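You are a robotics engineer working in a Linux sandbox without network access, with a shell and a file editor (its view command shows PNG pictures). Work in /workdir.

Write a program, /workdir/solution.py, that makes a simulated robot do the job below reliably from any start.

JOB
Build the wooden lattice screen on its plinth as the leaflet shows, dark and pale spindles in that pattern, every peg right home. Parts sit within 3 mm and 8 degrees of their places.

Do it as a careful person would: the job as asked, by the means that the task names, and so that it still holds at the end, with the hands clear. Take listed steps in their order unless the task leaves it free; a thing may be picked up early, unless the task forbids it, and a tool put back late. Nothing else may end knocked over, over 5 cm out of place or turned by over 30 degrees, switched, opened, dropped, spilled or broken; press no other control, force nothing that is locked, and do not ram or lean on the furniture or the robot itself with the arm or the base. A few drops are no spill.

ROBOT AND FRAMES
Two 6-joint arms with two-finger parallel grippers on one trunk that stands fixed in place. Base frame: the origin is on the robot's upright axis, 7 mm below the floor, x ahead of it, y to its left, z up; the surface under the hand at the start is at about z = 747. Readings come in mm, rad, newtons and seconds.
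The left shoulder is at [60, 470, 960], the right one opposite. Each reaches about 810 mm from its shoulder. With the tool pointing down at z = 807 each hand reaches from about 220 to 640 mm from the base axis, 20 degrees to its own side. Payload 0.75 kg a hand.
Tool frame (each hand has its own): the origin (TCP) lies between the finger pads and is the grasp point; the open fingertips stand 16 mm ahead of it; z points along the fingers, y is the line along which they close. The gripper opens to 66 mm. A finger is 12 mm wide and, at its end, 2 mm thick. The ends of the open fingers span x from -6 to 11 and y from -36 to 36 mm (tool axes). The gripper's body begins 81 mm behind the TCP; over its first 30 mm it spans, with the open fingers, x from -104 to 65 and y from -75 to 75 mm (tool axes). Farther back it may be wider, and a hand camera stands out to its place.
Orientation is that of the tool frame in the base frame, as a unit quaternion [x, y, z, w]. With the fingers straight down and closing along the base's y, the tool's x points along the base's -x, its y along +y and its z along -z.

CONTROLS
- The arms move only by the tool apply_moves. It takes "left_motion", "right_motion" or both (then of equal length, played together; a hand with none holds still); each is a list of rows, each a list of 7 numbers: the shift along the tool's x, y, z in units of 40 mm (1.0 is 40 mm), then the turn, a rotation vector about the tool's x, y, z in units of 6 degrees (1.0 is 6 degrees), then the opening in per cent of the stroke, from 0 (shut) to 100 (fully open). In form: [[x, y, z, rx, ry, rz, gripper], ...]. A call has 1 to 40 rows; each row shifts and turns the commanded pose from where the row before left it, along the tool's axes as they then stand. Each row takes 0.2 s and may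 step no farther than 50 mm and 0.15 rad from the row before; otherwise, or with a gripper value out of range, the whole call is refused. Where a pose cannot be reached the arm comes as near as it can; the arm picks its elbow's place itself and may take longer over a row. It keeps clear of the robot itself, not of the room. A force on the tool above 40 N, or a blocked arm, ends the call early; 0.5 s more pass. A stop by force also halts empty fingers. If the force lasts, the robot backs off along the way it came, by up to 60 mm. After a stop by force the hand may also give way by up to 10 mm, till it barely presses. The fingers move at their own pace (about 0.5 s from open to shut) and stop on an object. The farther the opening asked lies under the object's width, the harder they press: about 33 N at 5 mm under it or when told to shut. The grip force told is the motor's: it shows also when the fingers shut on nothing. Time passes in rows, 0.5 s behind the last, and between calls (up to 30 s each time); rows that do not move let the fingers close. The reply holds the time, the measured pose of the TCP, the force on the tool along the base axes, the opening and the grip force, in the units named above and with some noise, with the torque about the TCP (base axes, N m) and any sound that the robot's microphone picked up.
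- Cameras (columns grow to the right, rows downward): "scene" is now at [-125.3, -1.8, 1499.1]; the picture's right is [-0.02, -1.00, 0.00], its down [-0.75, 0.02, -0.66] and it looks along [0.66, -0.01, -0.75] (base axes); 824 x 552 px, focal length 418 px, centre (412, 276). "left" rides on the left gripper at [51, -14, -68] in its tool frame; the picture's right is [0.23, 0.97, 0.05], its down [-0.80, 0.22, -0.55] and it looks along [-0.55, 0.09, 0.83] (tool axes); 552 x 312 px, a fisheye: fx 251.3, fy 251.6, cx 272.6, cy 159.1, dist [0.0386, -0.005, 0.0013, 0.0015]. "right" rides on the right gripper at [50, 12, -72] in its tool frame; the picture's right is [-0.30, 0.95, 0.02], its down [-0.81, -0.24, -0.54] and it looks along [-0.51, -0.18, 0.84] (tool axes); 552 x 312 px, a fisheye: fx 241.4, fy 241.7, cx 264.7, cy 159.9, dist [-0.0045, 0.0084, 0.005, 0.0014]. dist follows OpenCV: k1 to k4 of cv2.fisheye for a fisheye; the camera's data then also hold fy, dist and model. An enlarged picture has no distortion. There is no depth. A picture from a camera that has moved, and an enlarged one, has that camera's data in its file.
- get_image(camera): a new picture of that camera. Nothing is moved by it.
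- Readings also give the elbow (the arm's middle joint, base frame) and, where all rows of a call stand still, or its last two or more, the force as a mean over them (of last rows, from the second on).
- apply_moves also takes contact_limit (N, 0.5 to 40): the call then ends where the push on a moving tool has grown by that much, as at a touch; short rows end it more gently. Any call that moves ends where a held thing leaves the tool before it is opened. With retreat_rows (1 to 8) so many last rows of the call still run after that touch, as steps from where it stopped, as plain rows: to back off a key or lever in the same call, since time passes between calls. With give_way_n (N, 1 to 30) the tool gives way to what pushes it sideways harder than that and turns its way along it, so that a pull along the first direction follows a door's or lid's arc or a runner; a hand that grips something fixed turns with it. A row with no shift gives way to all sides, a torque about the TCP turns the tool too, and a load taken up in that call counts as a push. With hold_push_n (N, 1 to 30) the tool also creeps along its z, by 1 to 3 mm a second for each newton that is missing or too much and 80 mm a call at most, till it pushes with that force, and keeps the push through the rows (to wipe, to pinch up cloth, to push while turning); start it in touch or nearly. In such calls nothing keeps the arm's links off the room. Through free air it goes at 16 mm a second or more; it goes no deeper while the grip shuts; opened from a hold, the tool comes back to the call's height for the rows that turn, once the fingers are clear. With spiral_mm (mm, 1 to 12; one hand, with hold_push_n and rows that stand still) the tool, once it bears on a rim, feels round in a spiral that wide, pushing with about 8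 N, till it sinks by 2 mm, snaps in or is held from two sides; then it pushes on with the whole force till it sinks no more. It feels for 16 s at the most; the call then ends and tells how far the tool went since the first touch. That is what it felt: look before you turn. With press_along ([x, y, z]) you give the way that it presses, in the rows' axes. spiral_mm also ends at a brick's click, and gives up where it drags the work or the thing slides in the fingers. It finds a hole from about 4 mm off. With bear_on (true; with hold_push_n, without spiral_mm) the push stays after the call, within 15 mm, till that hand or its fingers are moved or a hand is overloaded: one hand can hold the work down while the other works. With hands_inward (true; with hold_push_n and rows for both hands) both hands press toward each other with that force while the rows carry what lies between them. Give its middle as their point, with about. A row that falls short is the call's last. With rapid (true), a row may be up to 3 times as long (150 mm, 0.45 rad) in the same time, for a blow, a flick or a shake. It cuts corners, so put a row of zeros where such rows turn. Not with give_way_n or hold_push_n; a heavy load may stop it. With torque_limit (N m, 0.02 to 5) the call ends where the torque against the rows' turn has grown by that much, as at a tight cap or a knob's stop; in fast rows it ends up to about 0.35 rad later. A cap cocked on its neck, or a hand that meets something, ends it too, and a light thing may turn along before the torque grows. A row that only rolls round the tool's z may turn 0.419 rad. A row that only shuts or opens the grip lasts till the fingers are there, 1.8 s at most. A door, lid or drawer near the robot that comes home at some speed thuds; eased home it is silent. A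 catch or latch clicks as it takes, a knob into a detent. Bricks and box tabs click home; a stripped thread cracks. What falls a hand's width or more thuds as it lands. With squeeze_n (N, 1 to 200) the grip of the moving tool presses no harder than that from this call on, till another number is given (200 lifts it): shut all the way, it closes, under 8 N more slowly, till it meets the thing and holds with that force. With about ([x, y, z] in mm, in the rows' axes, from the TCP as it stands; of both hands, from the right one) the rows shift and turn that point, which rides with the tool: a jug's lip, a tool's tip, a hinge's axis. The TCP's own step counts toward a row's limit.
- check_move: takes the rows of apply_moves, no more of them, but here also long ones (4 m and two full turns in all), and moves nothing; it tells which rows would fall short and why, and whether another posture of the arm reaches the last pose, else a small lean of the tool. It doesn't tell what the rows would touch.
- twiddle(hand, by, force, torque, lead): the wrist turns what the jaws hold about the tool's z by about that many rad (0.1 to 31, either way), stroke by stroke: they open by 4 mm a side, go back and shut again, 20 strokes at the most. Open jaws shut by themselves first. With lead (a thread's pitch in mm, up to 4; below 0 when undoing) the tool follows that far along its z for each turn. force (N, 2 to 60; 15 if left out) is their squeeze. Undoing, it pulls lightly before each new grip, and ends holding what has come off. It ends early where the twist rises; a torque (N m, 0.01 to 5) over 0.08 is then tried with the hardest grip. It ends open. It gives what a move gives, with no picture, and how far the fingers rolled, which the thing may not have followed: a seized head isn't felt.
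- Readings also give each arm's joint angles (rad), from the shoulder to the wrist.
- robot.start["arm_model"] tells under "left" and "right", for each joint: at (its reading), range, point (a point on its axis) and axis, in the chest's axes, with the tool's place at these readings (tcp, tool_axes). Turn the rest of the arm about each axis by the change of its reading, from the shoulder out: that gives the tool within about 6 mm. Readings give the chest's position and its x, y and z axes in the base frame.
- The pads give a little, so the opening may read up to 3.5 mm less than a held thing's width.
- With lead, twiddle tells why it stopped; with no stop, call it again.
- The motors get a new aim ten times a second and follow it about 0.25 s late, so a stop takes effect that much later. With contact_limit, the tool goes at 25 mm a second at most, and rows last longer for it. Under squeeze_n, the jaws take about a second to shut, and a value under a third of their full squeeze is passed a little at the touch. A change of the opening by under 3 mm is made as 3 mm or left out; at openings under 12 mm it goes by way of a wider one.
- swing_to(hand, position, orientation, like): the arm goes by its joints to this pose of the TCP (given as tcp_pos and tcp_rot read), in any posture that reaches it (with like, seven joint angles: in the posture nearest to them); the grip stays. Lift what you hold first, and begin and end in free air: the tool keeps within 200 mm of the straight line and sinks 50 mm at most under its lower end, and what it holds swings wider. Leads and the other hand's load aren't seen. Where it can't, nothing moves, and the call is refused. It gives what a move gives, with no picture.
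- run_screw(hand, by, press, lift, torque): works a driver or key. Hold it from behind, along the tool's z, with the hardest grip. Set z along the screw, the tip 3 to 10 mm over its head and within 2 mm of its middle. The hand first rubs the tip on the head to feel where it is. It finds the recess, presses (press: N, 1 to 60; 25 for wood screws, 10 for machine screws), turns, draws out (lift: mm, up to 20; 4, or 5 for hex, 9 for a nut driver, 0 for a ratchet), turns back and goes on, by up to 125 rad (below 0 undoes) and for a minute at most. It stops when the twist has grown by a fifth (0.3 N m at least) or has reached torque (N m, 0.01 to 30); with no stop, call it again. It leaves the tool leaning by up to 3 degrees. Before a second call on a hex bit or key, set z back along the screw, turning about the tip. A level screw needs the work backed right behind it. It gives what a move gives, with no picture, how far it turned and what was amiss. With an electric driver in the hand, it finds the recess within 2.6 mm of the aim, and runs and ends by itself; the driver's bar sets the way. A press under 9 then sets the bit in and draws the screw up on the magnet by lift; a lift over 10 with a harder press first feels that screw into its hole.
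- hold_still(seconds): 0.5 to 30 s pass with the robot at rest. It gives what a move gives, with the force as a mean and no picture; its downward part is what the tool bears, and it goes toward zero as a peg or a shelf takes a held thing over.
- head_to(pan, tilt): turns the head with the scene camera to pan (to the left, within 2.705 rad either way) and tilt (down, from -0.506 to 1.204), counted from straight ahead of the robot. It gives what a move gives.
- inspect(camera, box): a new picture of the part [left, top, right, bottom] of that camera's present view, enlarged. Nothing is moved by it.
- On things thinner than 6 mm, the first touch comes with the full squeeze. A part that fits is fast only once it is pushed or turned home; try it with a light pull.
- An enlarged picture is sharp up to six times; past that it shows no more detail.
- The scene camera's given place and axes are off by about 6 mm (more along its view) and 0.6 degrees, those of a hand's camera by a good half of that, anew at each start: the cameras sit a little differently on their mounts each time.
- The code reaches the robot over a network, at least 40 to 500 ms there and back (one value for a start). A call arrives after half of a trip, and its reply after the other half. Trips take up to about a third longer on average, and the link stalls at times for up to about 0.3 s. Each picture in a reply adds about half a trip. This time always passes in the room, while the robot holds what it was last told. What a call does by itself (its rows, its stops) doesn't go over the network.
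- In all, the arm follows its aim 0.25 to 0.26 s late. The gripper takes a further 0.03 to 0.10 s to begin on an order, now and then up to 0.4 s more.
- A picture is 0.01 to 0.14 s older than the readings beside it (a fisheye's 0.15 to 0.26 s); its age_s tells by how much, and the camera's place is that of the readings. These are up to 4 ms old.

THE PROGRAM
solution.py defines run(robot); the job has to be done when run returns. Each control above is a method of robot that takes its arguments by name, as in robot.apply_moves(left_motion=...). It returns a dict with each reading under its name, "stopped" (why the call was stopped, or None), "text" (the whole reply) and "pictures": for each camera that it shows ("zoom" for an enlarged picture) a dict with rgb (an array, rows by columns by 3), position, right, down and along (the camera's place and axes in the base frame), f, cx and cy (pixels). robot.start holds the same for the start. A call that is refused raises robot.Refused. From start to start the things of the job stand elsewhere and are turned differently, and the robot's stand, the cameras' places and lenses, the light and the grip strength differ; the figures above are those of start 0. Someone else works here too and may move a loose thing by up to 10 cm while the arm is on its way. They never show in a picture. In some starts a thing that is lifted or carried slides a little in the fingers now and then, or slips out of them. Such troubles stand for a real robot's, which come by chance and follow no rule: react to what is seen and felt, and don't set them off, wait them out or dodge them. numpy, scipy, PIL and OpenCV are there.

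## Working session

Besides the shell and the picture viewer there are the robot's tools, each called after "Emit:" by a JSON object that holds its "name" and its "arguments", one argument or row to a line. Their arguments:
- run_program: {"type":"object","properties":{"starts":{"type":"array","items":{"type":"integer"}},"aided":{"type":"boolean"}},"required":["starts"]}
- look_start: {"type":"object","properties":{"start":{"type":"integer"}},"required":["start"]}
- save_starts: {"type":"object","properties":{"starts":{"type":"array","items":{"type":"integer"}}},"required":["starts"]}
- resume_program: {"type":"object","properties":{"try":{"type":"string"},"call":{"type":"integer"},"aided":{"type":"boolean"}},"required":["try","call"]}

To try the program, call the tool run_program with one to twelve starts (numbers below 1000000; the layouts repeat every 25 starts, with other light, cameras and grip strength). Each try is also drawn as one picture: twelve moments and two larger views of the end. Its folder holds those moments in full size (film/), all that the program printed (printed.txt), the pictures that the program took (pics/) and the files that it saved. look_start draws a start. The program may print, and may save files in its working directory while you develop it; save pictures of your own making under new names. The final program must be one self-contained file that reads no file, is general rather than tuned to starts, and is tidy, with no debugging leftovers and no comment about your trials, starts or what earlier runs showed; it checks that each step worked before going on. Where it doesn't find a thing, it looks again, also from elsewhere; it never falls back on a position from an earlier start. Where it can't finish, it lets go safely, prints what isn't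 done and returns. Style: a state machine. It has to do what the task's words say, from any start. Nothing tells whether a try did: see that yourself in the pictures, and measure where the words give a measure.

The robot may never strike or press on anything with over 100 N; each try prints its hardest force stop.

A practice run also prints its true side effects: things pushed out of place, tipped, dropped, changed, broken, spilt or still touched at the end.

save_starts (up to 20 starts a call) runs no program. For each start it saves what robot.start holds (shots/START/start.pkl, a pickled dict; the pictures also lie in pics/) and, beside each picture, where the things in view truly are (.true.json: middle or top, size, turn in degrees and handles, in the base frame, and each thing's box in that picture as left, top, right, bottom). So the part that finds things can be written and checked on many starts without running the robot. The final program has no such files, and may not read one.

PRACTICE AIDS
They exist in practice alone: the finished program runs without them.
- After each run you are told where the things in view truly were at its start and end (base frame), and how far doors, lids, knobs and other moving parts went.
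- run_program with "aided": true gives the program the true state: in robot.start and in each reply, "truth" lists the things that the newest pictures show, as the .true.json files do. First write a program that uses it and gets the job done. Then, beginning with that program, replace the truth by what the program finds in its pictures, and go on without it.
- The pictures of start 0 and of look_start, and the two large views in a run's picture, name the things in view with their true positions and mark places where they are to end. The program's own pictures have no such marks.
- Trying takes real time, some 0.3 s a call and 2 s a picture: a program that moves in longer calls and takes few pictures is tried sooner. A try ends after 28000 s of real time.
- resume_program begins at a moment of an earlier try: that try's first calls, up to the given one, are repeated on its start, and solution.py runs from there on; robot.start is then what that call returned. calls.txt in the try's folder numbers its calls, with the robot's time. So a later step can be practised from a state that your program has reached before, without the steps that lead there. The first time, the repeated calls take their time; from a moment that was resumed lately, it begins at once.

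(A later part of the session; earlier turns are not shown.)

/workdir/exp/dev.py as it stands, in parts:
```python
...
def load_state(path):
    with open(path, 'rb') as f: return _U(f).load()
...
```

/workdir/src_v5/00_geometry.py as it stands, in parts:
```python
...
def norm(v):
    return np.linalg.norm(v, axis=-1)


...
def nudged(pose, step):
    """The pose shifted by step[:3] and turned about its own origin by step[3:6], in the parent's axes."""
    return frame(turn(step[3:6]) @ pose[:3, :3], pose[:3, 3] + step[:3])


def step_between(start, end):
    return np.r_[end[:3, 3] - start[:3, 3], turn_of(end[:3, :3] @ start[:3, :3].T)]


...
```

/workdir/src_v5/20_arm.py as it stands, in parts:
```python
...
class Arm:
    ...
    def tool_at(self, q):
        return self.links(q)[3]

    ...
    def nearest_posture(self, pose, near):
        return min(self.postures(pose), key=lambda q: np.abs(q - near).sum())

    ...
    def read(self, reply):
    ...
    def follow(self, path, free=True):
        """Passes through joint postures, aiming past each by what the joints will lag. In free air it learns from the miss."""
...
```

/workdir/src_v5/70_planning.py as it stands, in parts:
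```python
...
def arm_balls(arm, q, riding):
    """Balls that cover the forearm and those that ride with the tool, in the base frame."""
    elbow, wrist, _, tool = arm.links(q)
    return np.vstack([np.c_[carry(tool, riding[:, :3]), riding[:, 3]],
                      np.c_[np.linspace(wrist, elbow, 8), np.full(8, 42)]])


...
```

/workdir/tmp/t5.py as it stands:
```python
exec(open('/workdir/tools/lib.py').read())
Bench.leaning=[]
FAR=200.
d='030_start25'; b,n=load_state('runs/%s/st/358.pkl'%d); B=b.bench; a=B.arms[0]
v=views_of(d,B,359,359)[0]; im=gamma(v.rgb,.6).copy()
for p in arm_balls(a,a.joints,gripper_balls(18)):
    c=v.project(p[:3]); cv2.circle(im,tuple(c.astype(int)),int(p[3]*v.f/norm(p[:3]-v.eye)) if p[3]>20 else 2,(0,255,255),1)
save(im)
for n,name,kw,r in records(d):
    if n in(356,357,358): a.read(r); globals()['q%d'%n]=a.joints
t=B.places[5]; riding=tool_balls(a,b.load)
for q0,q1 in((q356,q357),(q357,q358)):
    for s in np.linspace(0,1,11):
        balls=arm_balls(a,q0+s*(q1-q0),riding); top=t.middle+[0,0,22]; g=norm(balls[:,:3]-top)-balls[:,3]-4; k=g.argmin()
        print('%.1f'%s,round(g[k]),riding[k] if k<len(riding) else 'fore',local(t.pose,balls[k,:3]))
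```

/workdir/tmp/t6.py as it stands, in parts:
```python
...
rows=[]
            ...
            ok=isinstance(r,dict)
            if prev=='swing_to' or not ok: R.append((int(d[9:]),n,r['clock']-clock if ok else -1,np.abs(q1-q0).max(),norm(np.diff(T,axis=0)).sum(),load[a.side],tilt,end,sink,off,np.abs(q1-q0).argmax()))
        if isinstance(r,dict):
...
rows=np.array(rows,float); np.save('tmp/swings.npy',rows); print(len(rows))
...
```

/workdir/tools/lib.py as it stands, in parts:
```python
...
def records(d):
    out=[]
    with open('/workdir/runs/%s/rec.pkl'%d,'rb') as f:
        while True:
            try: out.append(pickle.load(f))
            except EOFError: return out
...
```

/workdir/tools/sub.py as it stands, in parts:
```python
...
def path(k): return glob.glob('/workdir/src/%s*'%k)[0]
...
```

View /workdir/tmp/a.png

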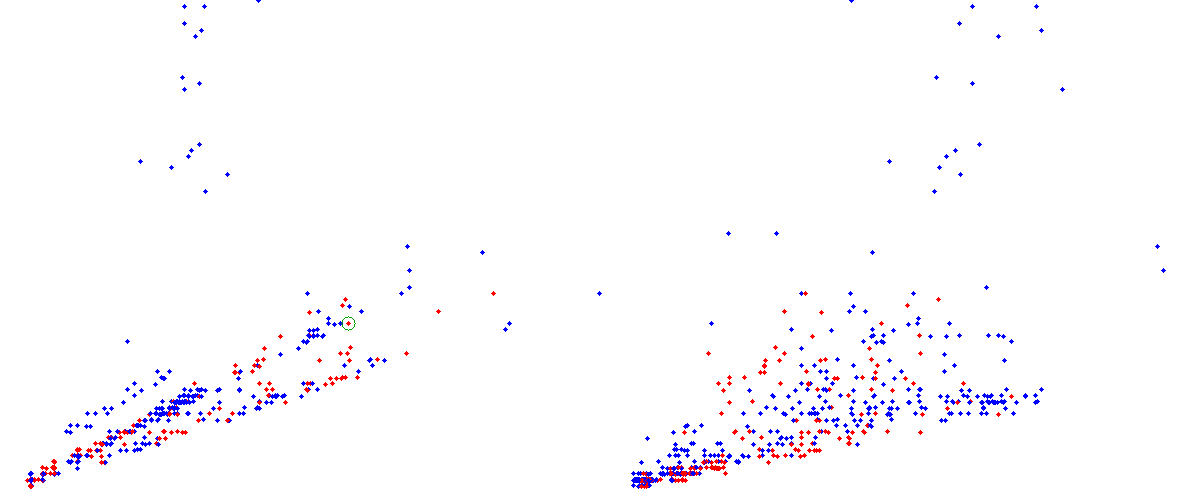

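```bash
cd /workdir && sed -i 's/np.abs(q1-q0).argmax()))/np.abs(q1-q0).argmax(),*np.abs(q1-q0)))/; /^ok=rows/,$d' tmp/t6.py && cat >> tmp/t6.py <<'E'
from scipy.optimize import least_squares
ok=rows[(rows[:,2]>0)]; S=sorted(set(ok[:,0])); k=np.array([S.index(s) for s in ok[:,0]])
f=lambda x:ok[:,2]-x[6:][k]-(ok[:,11:17]*x[:6]).max(1)
x=least_squares(f,np.r_[[1.1]*3,.8,.8,.66,[1]*len(S)],loss='cauchy',f_scale=.1).x; print(x[:6]); e=f(x)
for L in (0,1):
    m=(ok[:,5]==L)&(ok[:,3]>.7); print(L,m.sum(),np.percentile(e[m],[1,10,50,70,80,90,95]))
    print(np.c_[e,ok[:,[0,1,3,4,6,7,8,9]]][m&(e>.35)&(e<3)][:22].round(1))
E
python3 tmp/t6.py
```

```text
728
[1.11 1.13 1.11 1.12 1.12 0.73]
0 229 [-0.1  -0.07  0.01  0.06  0.17  4.04  6.61]
[[   0.6   28.   606.     3.   896.4   91.2   30.2    0.   321.3]
 [   0.5   28.  1016.     0.7  288.3    7.9    7.9    0.    37.9]
 [   0.5   28.  1118.     0.9  292.3    8.2    8.2    0.    42.1]
 [   0.7   28.  1152.     0.9  354.4    9.3    9.3    0.    45.6]
 [   0.7   33.   154.     2.2  488.9   47.1   40.9    0.   159.1]
 [   0.7   33.   957.     1.1  469.3    8.7    8.7    0.    83.8]
 [   0.6   33.  1026.     1.1  393.7    9.4    9.4    0.    57.9]
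 [   0.6   33.  1060.     1.   439.7    2.2    2.2    0.    79.8]
 [   0.6   33.  1095.     1.1  540.5   36.5   36.5    0.    82.4]
 [   0.6   38.   701.     0.8  343.2    6.     6.     0.    50.8]
 [   1.5   43.   855.     0.8  436.6   22.3   22.3    0.    65. ]
 [   0.6   25.  1162.     0.9  367.8    5.     5.     0.    59.7]
 [   0.5   25.  1230.     0.8  298.5    7.5    7.5    0.    33. ]
 [   0.6   25.  1264.     1.1  343.6    5.1    5.1    0.    56.3]
 [   0.6   25.  1298.     1.1  457.7   12.4   12.4    0.    78.7]]
1 85 [-0.1  -0.06  0.02  0.07  0.2   0.39  0.54]
[[  0.4  28.  747.    2.5 258.8  33.5  16.4   0.   36.4]
 [  1.1  38.  595.    2.2 335.1  41.9  27.8   0.   55.6]
 [  0.4  43.  197.    1.8 489.5  30.1  30.1   0.   96.8]
 [  0.9  43.  363.    2.2 499.7  30.6  21.2   6.3  95.7]
 [  0.5  43.  532.    3.6 308.9  61.2  61.2   0.   33.2]
 [  0.4  43.  694.    2.3 266.2  25.7  19.4   0.   33.4]
 [  0.5  45.  619.    3.2 273.6  96.6  96.6   0.   18.1]
 [  0.4  47.  306.    2.5 500.7  21.8  21.8   2.1  67.7]
 [  0.4  47.  651.    2.5 273.7  30.2  16.1   0.   30.2]
 [  0.9  25.  357.    2.5 435.4  34.6  20.2  11.6  83.1]
 [  1.   30.  644.    2.  321.3 105.5 105.5   0.   38.3]]
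```

```bash
cd /workdir
cat > tmp/t7.py <<'E'
exec(open('/workdir/tools/lib.py').read())
out=[]
for d in sorted(os.path.basename(x) for x in glob.glob('runs/030_*')+glob.glob('runs/025_*')):
    b,n=load_state(sorted(glob.glob('runs/%s/st/*.pkl'%d))[0]); A={a.side:a for a in b.bench.arms}; R=records(d); goal=None
    for n,name,kw,r in R:
        if name=='swing_to' and not isinstance(r,dict): a=A[kw['hand']]; goal=np.delete(kw['like'],2); q0=a.read_joints; t0=clock; rows=0
        if isinstance(r,dict) and 'left_tcp_pos' in r:
            for x in A.values(): x.read(r)
            clock=r['clock']
            if goal is not None and name=='apply_moves':
                k=len(kw[a.side+'_motion']); rows+=k
                if k<40: out.append((np.abs(a.read_joints-goal).max(),int(d[9:]),n,rows*.2,clock-t0,q0[4],goal[4])); goal=None
out=np.array(sorted(out)); print(len(out),np.median(out,0),(out[:,5]*out[:,6]<0).sum()); print(out[-8:])
E
python3 tmp/t7.py; cat tools/g3.py
```

```text
88 [  0.02  33.   476.     8.6   10.6   -0.4    0.54] 65
[[  0.05  53.   629.     9.    12.7   -1.21   0.51]
 [  0.05  33.   804.     5.6    6.8    1.82   1.99]
 [  0.08  58.   858.     5.6    6.6    1.82   1.97]
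 [  0.2   37.   264.     8.6   13.    -0.76   0.39]
 [  0.2   32.   272.     8.6   13.8   -0.43   0.58]
 [  0.21  45.   269.     8.6   13.6   -0.72   0.48]
 [  0.26  28.   625.     9.4   12.6   -1.2    0.5 ]
 [  0.39  37.   785.     9.6   14.1    0.67   0.73]]
exec(open('/workdir/tools/lib.py').read())
def log(*a): pass
def top(B,marks,k=0.55):
    im=np.full((int(620*k),int(1100*k),3),255,np.uint8); px=lambda p:np.int32(np.c_[550-p[:,1],800-p[:,0]]*k)
    cv2.polylines(im,[px(carry(B.mat.pose,np.array([(1,1,0),(1,-1,0),(-1,-1,0),(-1,1,0)])*np.r_[B.mat.HALF,0]))],True,(0,160,0))
    for t in B.loose+B.built+B.fixtures[4:]:
        for bx in t.shape.boxes: cv2.polylines(im,[cv2.convexHull(px(carry(t.pose,bx[:3]+bx[3:]*CORNERS)))],True,(255,0,0) if t in marks else (0,0,255) if t.kind=='stile' else (90,90,90))
    return im
def diagnose(b):
    B=b.bench; place=b.to_do[0]; parts=[t for t in B.loose if str(t)==str(place)]; H=holds_for(place.kind,place.shape); s=[]
    for t in parts+[place]:
        O=Obstacles([o for o in B.things if o is not t]); r=[]
        for a in B.arms:
            c=sorted([(round(x.cost,1),h.name[0][0] or h.name[0][2],*h.name[1:3]) for h in H for x in [best_stance(a,t,h,O,[])] if x]); free=sum(Stance(a,t,h,w).cost<99 for h in H for w in TWINS[t.kind])
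            r.append('%s(%d/%d) %s'%(a.side[0],len(c),free,' '.join('%.1f@%d,%d,%d'%x for x in c[:3])))
        s.append('   %s %s tilt %d: %s'%('PLACE' if t is place else 'part',(t.middle-[0,0,B.mat.z]).round(),np.degrees(np.arccos(abs(t.pose[2,2]).clip(0,1))),' | '.join(r)))
    return parts,'\n'.join(s)
if __name__=='__main__':
  ims=[]
  for f in sorted(glob.glob('tmp/none_*')):
    b=load_state(f); parts,s=diagnose(b); print(f,b.to_do[0]); print(s)
    if parts: im=top(b.bench,parts); cv2.putText(im,f[9:-4],(5,15),0,.5,(0,0,0)); ims.append(im)
  if ims: save(tile(ims,3))
```

```bash
cd /workdir && cat >> tmp/t5.py <<'E'
print('cartesian'); P0,P1=a.tool_at(q356),a.tool_at(q357); q=q356; tot=0
for s in np.linspace(0,1,21):
    q2=a.nearest_posture(nudged(P0,s*step_between(P0,P1)),q); tot+=(abs(q2-q)*[1.11,1.11,1.11,1.11,1.11,.73]).max(); q=q2
    balls=arm_balls(a,q,riding); g=norm(balls[:,:3]-top)-balls[:,3]-4; print(round(g.min()),end=' ')
print(tot)
E
python3 tmp/t5.py | tail -2; cat > tmp/t8.py <<'E'
exec(open('/workdir/tools/lib.py').read())
for d,m in (('030_start37',785),('030_start37',264),('025_start28',625)):
    for n,name,kw,r in records(d):
        if m-2<=n<=m+1:
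            side=kw.get('hand') or [k for k in kw if 'motion' in k][0][:-7]
            print(n,name,np.round(kw.get('like',[]),2),r if not isinstance(r,dict) else (r[side+'_joint angles'],r['stopped'],r['text'].split('\n')[0][:150]))
E
python3 tmp/t8.py
```

```text
cartesian
136 140 130 121 116 115 118 120 103 86 68 53 40 33 33 41 53 68 84 86 79 5.717798155408523Traceback (most recent call last):
  File "/workdir/tmp/t8.py", line 5, in <module>
    side=kw.get('hand') or [k for k in kw if 'motion' in k][0][:-7]
                           ~~~~~~~~~~~~~~~~~~~~~~~~~~~~~~~~^^^
IndexError: list index out of range
```

```bash
cd /workdir && wc -l src/* && ls runs | tail -20
```

```text
   114 src/00_geometry.py
    77 src/10_camera.py
   274 src/20_arm.py
   193 src/30_mat.py
   218 src/40_shapes.py
   197 src/50_fitting.py
    59 src/60_leaflet.py
   317 src/62_finding.py
   302 src/70_planning.py
   238 src/75_bench.py
   536 src/80_builder.py
  2525 total
024_start6
024_start8
025_start28
025_start33
025_start38
025_start43
025_start45
025_start47
026_start38
027_start38
028_start38
029_start38
030_start25
030_start30
030_start32
030_start37
030_start53
030_start58
031_start25
032_start25
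```

```bash
cd /workdir && cat src/00_geometry.py src/20_arm.py
```

```text
"""Builds the wooden lattice screen on its plinth, as its leaflet shows.

Lengths are in mm, angles in rad unless said otherwise; poses are 4 x 4 frames in the base frame.
"""
import functools
import itertools

import cv2
import numpy as np

cv2.setNumThreads(1)

UP = np.array([0.0, 0.0, 1.0])


class Setback(Exception):
    """A step did not work; it may be tried again."""


# ---------------------------------------------------------------- geometry

def unit(v):
    v = np.asarray(v, float)
    return v / (np.linalg.norm(v, axis=-1, keepdims=True) + 1e-12)


def norm(v):
    return np.linalg.norm(v, axis=-1)


def turn(vector):
    """The rotation matrix of a rotation vector."""
    return cv2.Rodrigues(np.array(vector, float))[0]


def turn_of(matrix):
    """The rotation vector of a rotation matrix."""
    skew = 0.5 * np.array([matrix[2, 1] - matrix[1, 2], matrix[0, 2] - matrix[2, 0], matrix[1, 0] - matrix[0, 1]])
    if np.trace(matrix) > 2.9999:
        return skew
    return cv2.Rodrigues(np.ascontiguousarray(matrix))[0].ravel()


def about_x(angle):
    c, s = np.cos(angle), np.sin(angle)
    return np.array([[1, 0, 0], [0, c, -s], [0, s, c]])


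def about_y(angle):
    c, s = np.cos(angle), np.sin(angle)
    return np.array([[c, 0, s], [0, 1, 0], [-s, 0, c]])


def about_z(angle):
    c, s = np.cos(angle), np.sin(angle)
    return np.array([[c, -s, 0], [s, c, 0], [0, 0, 1]])


def wrap(angle):
    return (angle + np.pi) % (2 * np.pi) - np.pi


def heading(v):
    return np.arctan2(v[1], v[0])


def frame(rotation=None, position=(0, 0, 0)):
    pose = np.eye(4)
    if rotation is not None:
        pose[:3, :3] = rotation
    pose[:3, 3] = position
    return pose


def inverse(pose):
    return frame(pose[:3, :3].T, -pose[:3, :3].T @ pose[:3, 3])


def carry(pose, points):
    """Points given in a frame, in that frame's parent."""
    return np.asarray(points) @ pose[:3, :3].T + pose[:3, 3]


def local(pose, points):
    """Points given in a frame's parent, in that frame."""
    return (np.asarray(points) - pose[:3, 3]) @ pose[:3, :3]


def shifted(pose, shift):
    return frame(pose[:3, :3], pose[:3, 3] + shift)


def nudged(pose, step):
    """The pose shifted by step[:3] and turned about its own origin by step[3:6], in the parent's axes."""
    return frame(turn(step[3:6]) @ pose[:3, :3], pose[:3, 3] + step[:3])


def step_between(start, end):
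    return np.r_[end[:3, 3] - start[:3, 3], turn_of(end[:3, :3] @ start[:3, :3].T)]


def quaternion(matrix):
    vector = turn_of(matrix)
    half = norm(vector) / 2
    return [*map(float, unit(vector) * np.sin(half)), float(np.cos(half))]


def jacobian(function, x, eps=1e-3):
    value = function(x)
    return value, np.array([(function(x + eps * e) - value) / eps for e in np.eye(len(x))]).T


def blur(image, sigma):
    return cv2.GaussianBlur(image, (0, 0), sigma)
# ---------------------------------------------------------------- arms

UPPER_ARM = np.array([59.55, 0.0, 300.0])
FOREARM = 300.0
HAND = 200.0
STROKE = 66.0
JOINT_LOW = np.array([-3.0, -1.75, 0.62, -2.95, -1.72, -2.95])
JOINT_HIGH = np.array([3.0, 1.17, 2.85, 2.95, 2.08, 2.95])
JOINT_JERK = np.array([1.2, 2.0, 2.0, 0.7, 0.7, 1.0]) * 1e-3
JOINT_STIFFNESS = np.array([43, 265, 227, 78, 37, 10.4]) * 1e3
BIAS_GAIN = np.array([0.4, 0.8, 0.8, 0.3, 0.3, 0.3])
GRIPPER_BOXES = np.array([(0, 0, -85, 20, 76, 15), (-5, 0, -107, 33, 20, 28), (-76, 0, -116, 39, 21, 24),
                          (52, 0, -80, 13, 26, 12), (0, 0, -178, 36, 36, 43)], float)


class Arm:
    """One arm with its gripper and camera. Its angles and poses are true ones: readings plus offsets."""

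    def __init__(self, robot, side):
        self.robot = robot
        self.side = side
        self.sign = -1.0 if side == "left" else 1.0
        self.shoulder = np.array([60.0, -470.0 * self.sign, 960.0])
        self.offsets = np.zeros(6)
        self.mount_error = np.zeros(6)
        self.lens = robot.start["pictures"][side]
        self.read(robot.start)
        self.read_mount = inverse(self.tool_at(self.read_joints)) @ camera_pose(self.lens)
        self.aim = self.read_joints.copy()
        self.bias = np.zeros(6)
        self.grip = STROKE

    # kinematics

    def links(self, q):
        """The elbow, the wrist, the six joint axes and the tool's pose."""
        waist = about_z(self.sign * q[0])
        upper = waist @ about_y(q[1])
        fore = upper @ about_y(q[2])
        rolled = fore @ about_z(self.sign * q[3])
        tool = rolled @ about_y(q[4]) @ about_z(self.sign * q[5])
        elbow = self.shoulder + upper @ UPPER_ARM
        wrist = elbow + FOREARM * fore[:, 2]
        axes = np.array([self.sign * UP, waist[:, 1], waist[:, 1], self.sign * fore[:, 2], rolled[:, 1],
                         self.sign * tool[:, 2]])
        return elbow, wrist, axes, frame(tool, wrist + HAND * tool[:, 2])

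    def tool_at(self, q):
        return self.links(q)[3]

    def motion_per_joint(self, q, point):
        """How a point that rides with the tool shifts and turns with each joint."""
        elbow, wrist, axes, _ = self.links(q)
        pivots = np.array([self.shoulder, self.shoulder, elbow, wrist, wrist, wrist])
        return np.vstack([np.cross(axes, point - pivots).T, axes.T])

    def postures(self, pose):
        """The joint angles that give a tool pose, with the wrist either way round."""
        wrist = pose[:3, 3] - HAND * pose[:3, 2] - self.shoulder
        upper, kink = np.hypot(UPPER_ARM[0], UPPER_ARM[2]), np.arctan2(UPPER_ARM[0], UPPER_ARM[2])
        cosine = (wrist @ wrist - upper ** 2 - FOREARM ** 2) / (2 * upper * FOREARM)
        bend = np.arccos(min(max(cosine, -1.0), 1.0))
        lean = (np.arctan2(np.hypot(wrist[0], wrist[1]), wrist[2])
                - np.arctan2(FOREARM * np.sin(bend), upper + FOREARM * np.cos(bend)))
        rest = (about_z(heading(wrist)) @ about_y(lean + bend)).T @ pose[:3, :3]
        q = np.array([self.sign * heading(wrist), lean - kink, bend + kink, self.sign * heading(rest[:, 2]),
                      np.arctan2(np.hypot(rest[0, 2], rest[1, 2]), rest[2, 2]),
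                      self.sign * np.arctan2(rest[2, 1], -rest[2, 0])])
        return q, np.array([*q[:3], wrap(q[3] + np.pi), -q[4], wrap(q[5] + np.pi)])

    def nearest_posture(self, pose, near):
        return min(self.postures(pose), key=lambda q: np.abs(q - near).sum())

    def reach(self, pose, near=(0, 0, 0, 0, 3, 0)):
        """The joint angles within their ranges that give a tool pose, or None."""
        usable = [q for q in self.postures(pose) if (q > JOINT_LOW).all() and (q < JOINT_HIGH).all()]
        return min(usable, key=lambda q: np.abs(q - near).sum(), default=None)

    # readings

    def read(self, reply):
        x, y, z, w = unit(reply[self.side + "_tcp_rot"])
        pose = frame(turn(unit([x, y, z]) * 2 * np.arctan2(norm([x, y, z]), w)), reply[self.side + "_tcp_pos"])
        self.read_joints = self.nearest_posture(pose, np.delete(reply[self.side + "_joint angles"], 2))
        self.opening = float(reply[self.side + "_opening"])
        self.force = np.array(reply.get(self.side + "_mean force", reply[self.side + "_ft_force"]))
        self.stopped = reply["stopped"]
        self.report = reply["text"]

    @property
    def joints(self):
        return self.read_joints + self.offsets

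    @property
    def pose(self):
        return self.tool_at(self.joints)

    @property
    def empty(self):
        """Whether the fingers have shut on nothing."""
        return self.opening < 3

    @property
    def mount(self):
        return nudged(self.read_mount, self.mount_error)

    @property
    def blinds(self):
        return finger_planes(self.pose, self.opening, 0.6)

    @property
    def solids(self):
        elbow, wrist, axes, tool = self.links(self.joints)
        limbs = [box_planes(frame(np.c_[np.cross(axes[1], unit(end - start)), axes[1], unit(end - start)], start),
                            np.array([(0, 0, 150, 30, 34, 175)])) for start, end in ((self.shoulder, elbow), (elbow, wrist))]
        return np.vstack([finger_planes(tool, self.opening, 1.5), box_planes(tool, GRIPPER_BOXES, 2), *limbs])

    def joints_behind(self, read_camera):
        """The joint readings that belong to a camera pose as read."""
        return self.nearest_posture(read_camera @ inverse(self.read_mount), self.read_joints)

    def true_camera(self, read_camera):
        return self.tool_at(self.joints_behind(read_camera) + self.offsets) @ self.mount

    def look(self, point=None, radius=None):
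        """An enlarged view of what lies within radius of a point, or else the widest one."""
        self.read(self.robot.hold_still(seconds=0.5))
        size = np.array(self.lens["rgb"].shape[1::-1])
        middle, half = np.array([self.lens["cx"], 0.0]), 0.44 * size[1]
        if point is not None:
            seen = local(self.pose @ self.mount, point)
            angle = np.arctan2(norm(seen[:2]), seen[2])
            middle = np.array([self.lens["cx"], self.lens["cy"]]) + self.lens["f"] * angle * unit(seen[:2])
            half = np.clip(self.lens["f"] * np.arctan(radius / norm(seen)), size[0] / 12, half)
        middle = np.clip(middle, half, size - half)
        box = [int(round(v)) for v in (*(middle - half), *(middle + half))]
        view = View(self.robot.inspect(camera=self.side, box=box)["pictures"]["zoom"], self)
        view.read_joints = self.joints_behind(view.read_pose)
        return view

    # motion

    def lag(self, q, way):
        """How far the joints come to rest from their aim after moving this way: sag and friction."""
        elbow, wrist, axes, tool = self.links(q)
        hand = 3.1 * (tool[:3, 3] - wrist)
        fore = hand + 11.2 * (wrist - elbow)
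        whole = fore + 19.4 * (elbow - self.shoulder)
        loads = (np.cross(axes, UP) * [whole, whole, fore, hand, hand, hand]).sum(1) / 1000
        sag = np.array([0, 1.5, 1, 0, 0, 0]) + loads * [0, 2.6, 2.1, 17, 8, 0]
        friction = np.array([2.0, 4.6 + 1.42 * loads[1], 6.1, 1.8, 2.8, 2.2])
        return (sag - way * friction) * 1e-3

    def swing(self, q):
        """Goes by the joints, through free air."""
        aim = q - self.offsets - self.lag(q, np.tanh((q - self.joints) / 0.004))
        pose = self.tool_at(aim)
        try:
            reply = self.robot.swing_to(hand=self.side, position=pose[:3, 3].tolist(),
                                        orientation=quaternion(pose[:3, :3]), like=np.insert(aim, 2, 0).tolist())
        except self.robot.Refused:
            return self.follow([q])
        self.aim, self.bias = aim, np.zeros(6)
        self.read(reply)

    def rows_to(self, aims):
        rows, before = [], self.aim
        for aim in aims:
            change = aim - before
            count = int(max(np.abs(change[:3]).sum() / 0.07, np.abs(change).sum() / 0.145)) + 1
            poses = [self.tool_at(before + change * k / count) for k in range(count + 1)]
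            for start, end in zip(poses, poses[1:]):
                step = inverse(start) @ end
                rows.append([*map(float, step[:3, 3] / 40), *map(float, np.degrees(turn_of(step[:3, :3])) / 6),
                             float(100 * self.grip / STROKE)])
            before = aim
        return rows

    def play(self, aims):
        rows = self.rows_to(aims)
        self.aim = aims[-1]
        for first in range(0, len(rows), 40):
            self.read(self.robot.apply_moves(**{self.side + "_motion": rows[first:first + 40]}))
            if self.stopped:
                self.aim, self.bias = self.read_joints - self.lag(self.joints, 0), np.zeros(6)
                break

    def follow(self, path, free=True):
        """Passes through joint postures, aiming past each by what the joints will lag. In free air it learns from the miss."""
        aims, before = [], self.joints
        for q in path:
            way = np.tanh((q - before) / 0.001)
            if not aims and len(path) > 1:
                aims.append(before - self.offsets - self.lag(before, 0.8 * way) - self.bias)
            aims.append(q - self.offsets - self.lag(q, way) - self.bias)
            before = q
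        self.play(aims)
        if free and not self.stopped:
            self.bias += BIAS_GAIN * np.abs(way) * np.clip(self.joints - before, -0.008, 0.008)

    def line(self, start, goal, step, near):
        """Joint postures along the straight line between two poses, or None where it leaves the reach."""
        change = step_between(start, goal)
        count = int(max(norm(change[:3]) / step, norm(change[3:]) / (0.005 * step))) + 1
        path = []
        for k in range(1, count + 1):
            q = self.reach(nudged(start, change * k / count), near)
            if q is None or np.abs(q - near).max() > 0.03 * step + 0.1:
                return None
            path.append(q)
            near = q
        return path

    def glide(self, goal, step=12.0, free=True):
        """Moves the tool along a straight line, by so many mm a row."""
        path = self.line(self.pose, goal, step, self.joints)
        if path is None:
            raise Setback("a straight move leaves the arm's reach")
        self.follow(path, free)

    def press(self, point, forces):
        """Lets a point that rides with the tool bear on something with one force after another."""
        torques = np.array(forces) @ self.motion_per_joint(self.joints, point)[:3]
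        self.play([self.read_joints - self.lag(self.joints, np.tanh(torque / 50)) - self.bias + torque / JOINT_STIFFNESS
                   for torque in torques])

    def settle(self, goal, tip, slack, tries=5):
        """Trims the pose of a tip that rides with the tool, with those joints whose jerk costs least. Returns the miss."""
        for attempt in range(tries + 1):
            now = self.pose @ tip
            miss = step_between(now, goal @ tip) / slack
            if norm(miss) < 1.4 or attempt == tries:
                return miss * slack
            effect = self.motion_per_joint(self.joints, now[:3, 3]) / np.array(slack)[:, None]
            best, best_cost = None, np.inf
            for used in itertools.product((0.0, 1.0), repeat=6):
                part = effect * used
                change = np.linalg.solve(part.T @ part + 100 * np.eye(6), part.T @ miss)
                cost = norm(part @ change - miss) ** 2 + ((part * JOINT_JERK) ** 2).sum()
                if any(used) and cost < best_cost:
                    best, best_cost = change, cost
            log("    trim", deg6(miss * slack), best * 1000)
            self.follow([self.joints + best])

        self.grip = float(np.clip(opening, 0, STROKE))
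        self.play([self.aim])

    def leaning(self, position, lean, veer=0.0, roll=0.0):
        """Joint angles with the tool at a place, or as near as it gets, pointing down and leaning outward.

        In degrees, veer turns the lean and roll the tool.
        """
        for k in range(40):
            way = heading(position - self.shoulder) + self.sign * np.radians(veer) * 0.9 ** k
            axes = about_z(way) @ about_y(np.radians(180 - lean - 3 * k)) @ about_z(self.sign * np.radians(roll))
            q = self.reach(frame(axes, position + 10 * k * unit((self.shoulder - position) * [1, 1, 0])))
            if q is not None and q[2] > 0.8:
                return q
        raise Setback("a place is out of reach")

    def vantages(self, eye, point):
        """The joint angles that put the camera at a place and show a point clear of the fingers, easiest first."""
        along = unit(point - eye)
        right = unit(np.cross(along, [1.0, 0.1, 0.0]))
        axes = np.c_[right, np.cross(along, right), along]
        found = [self.reach(frame(axes @ about_z(roll) @ turn([-0.15, 0, 0]), eye) @ inverse(self.mount))
                 for roll in np.radians(np.arange(0, 360, 15))]
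        found = [q for q in found if q is not None and q[2] > 0.8 and self.tool_at(q)[2, 2] < -0.6]
        return sorted(found, key=lambda q: abs(q[3]) + 0.5 * abs(q[5]) + 2 * self.tool_at(q)[2, 2])

    @property
    def rest(self):
        return self.leaning(self.shoulder + [190, 0, 150], 0)
```

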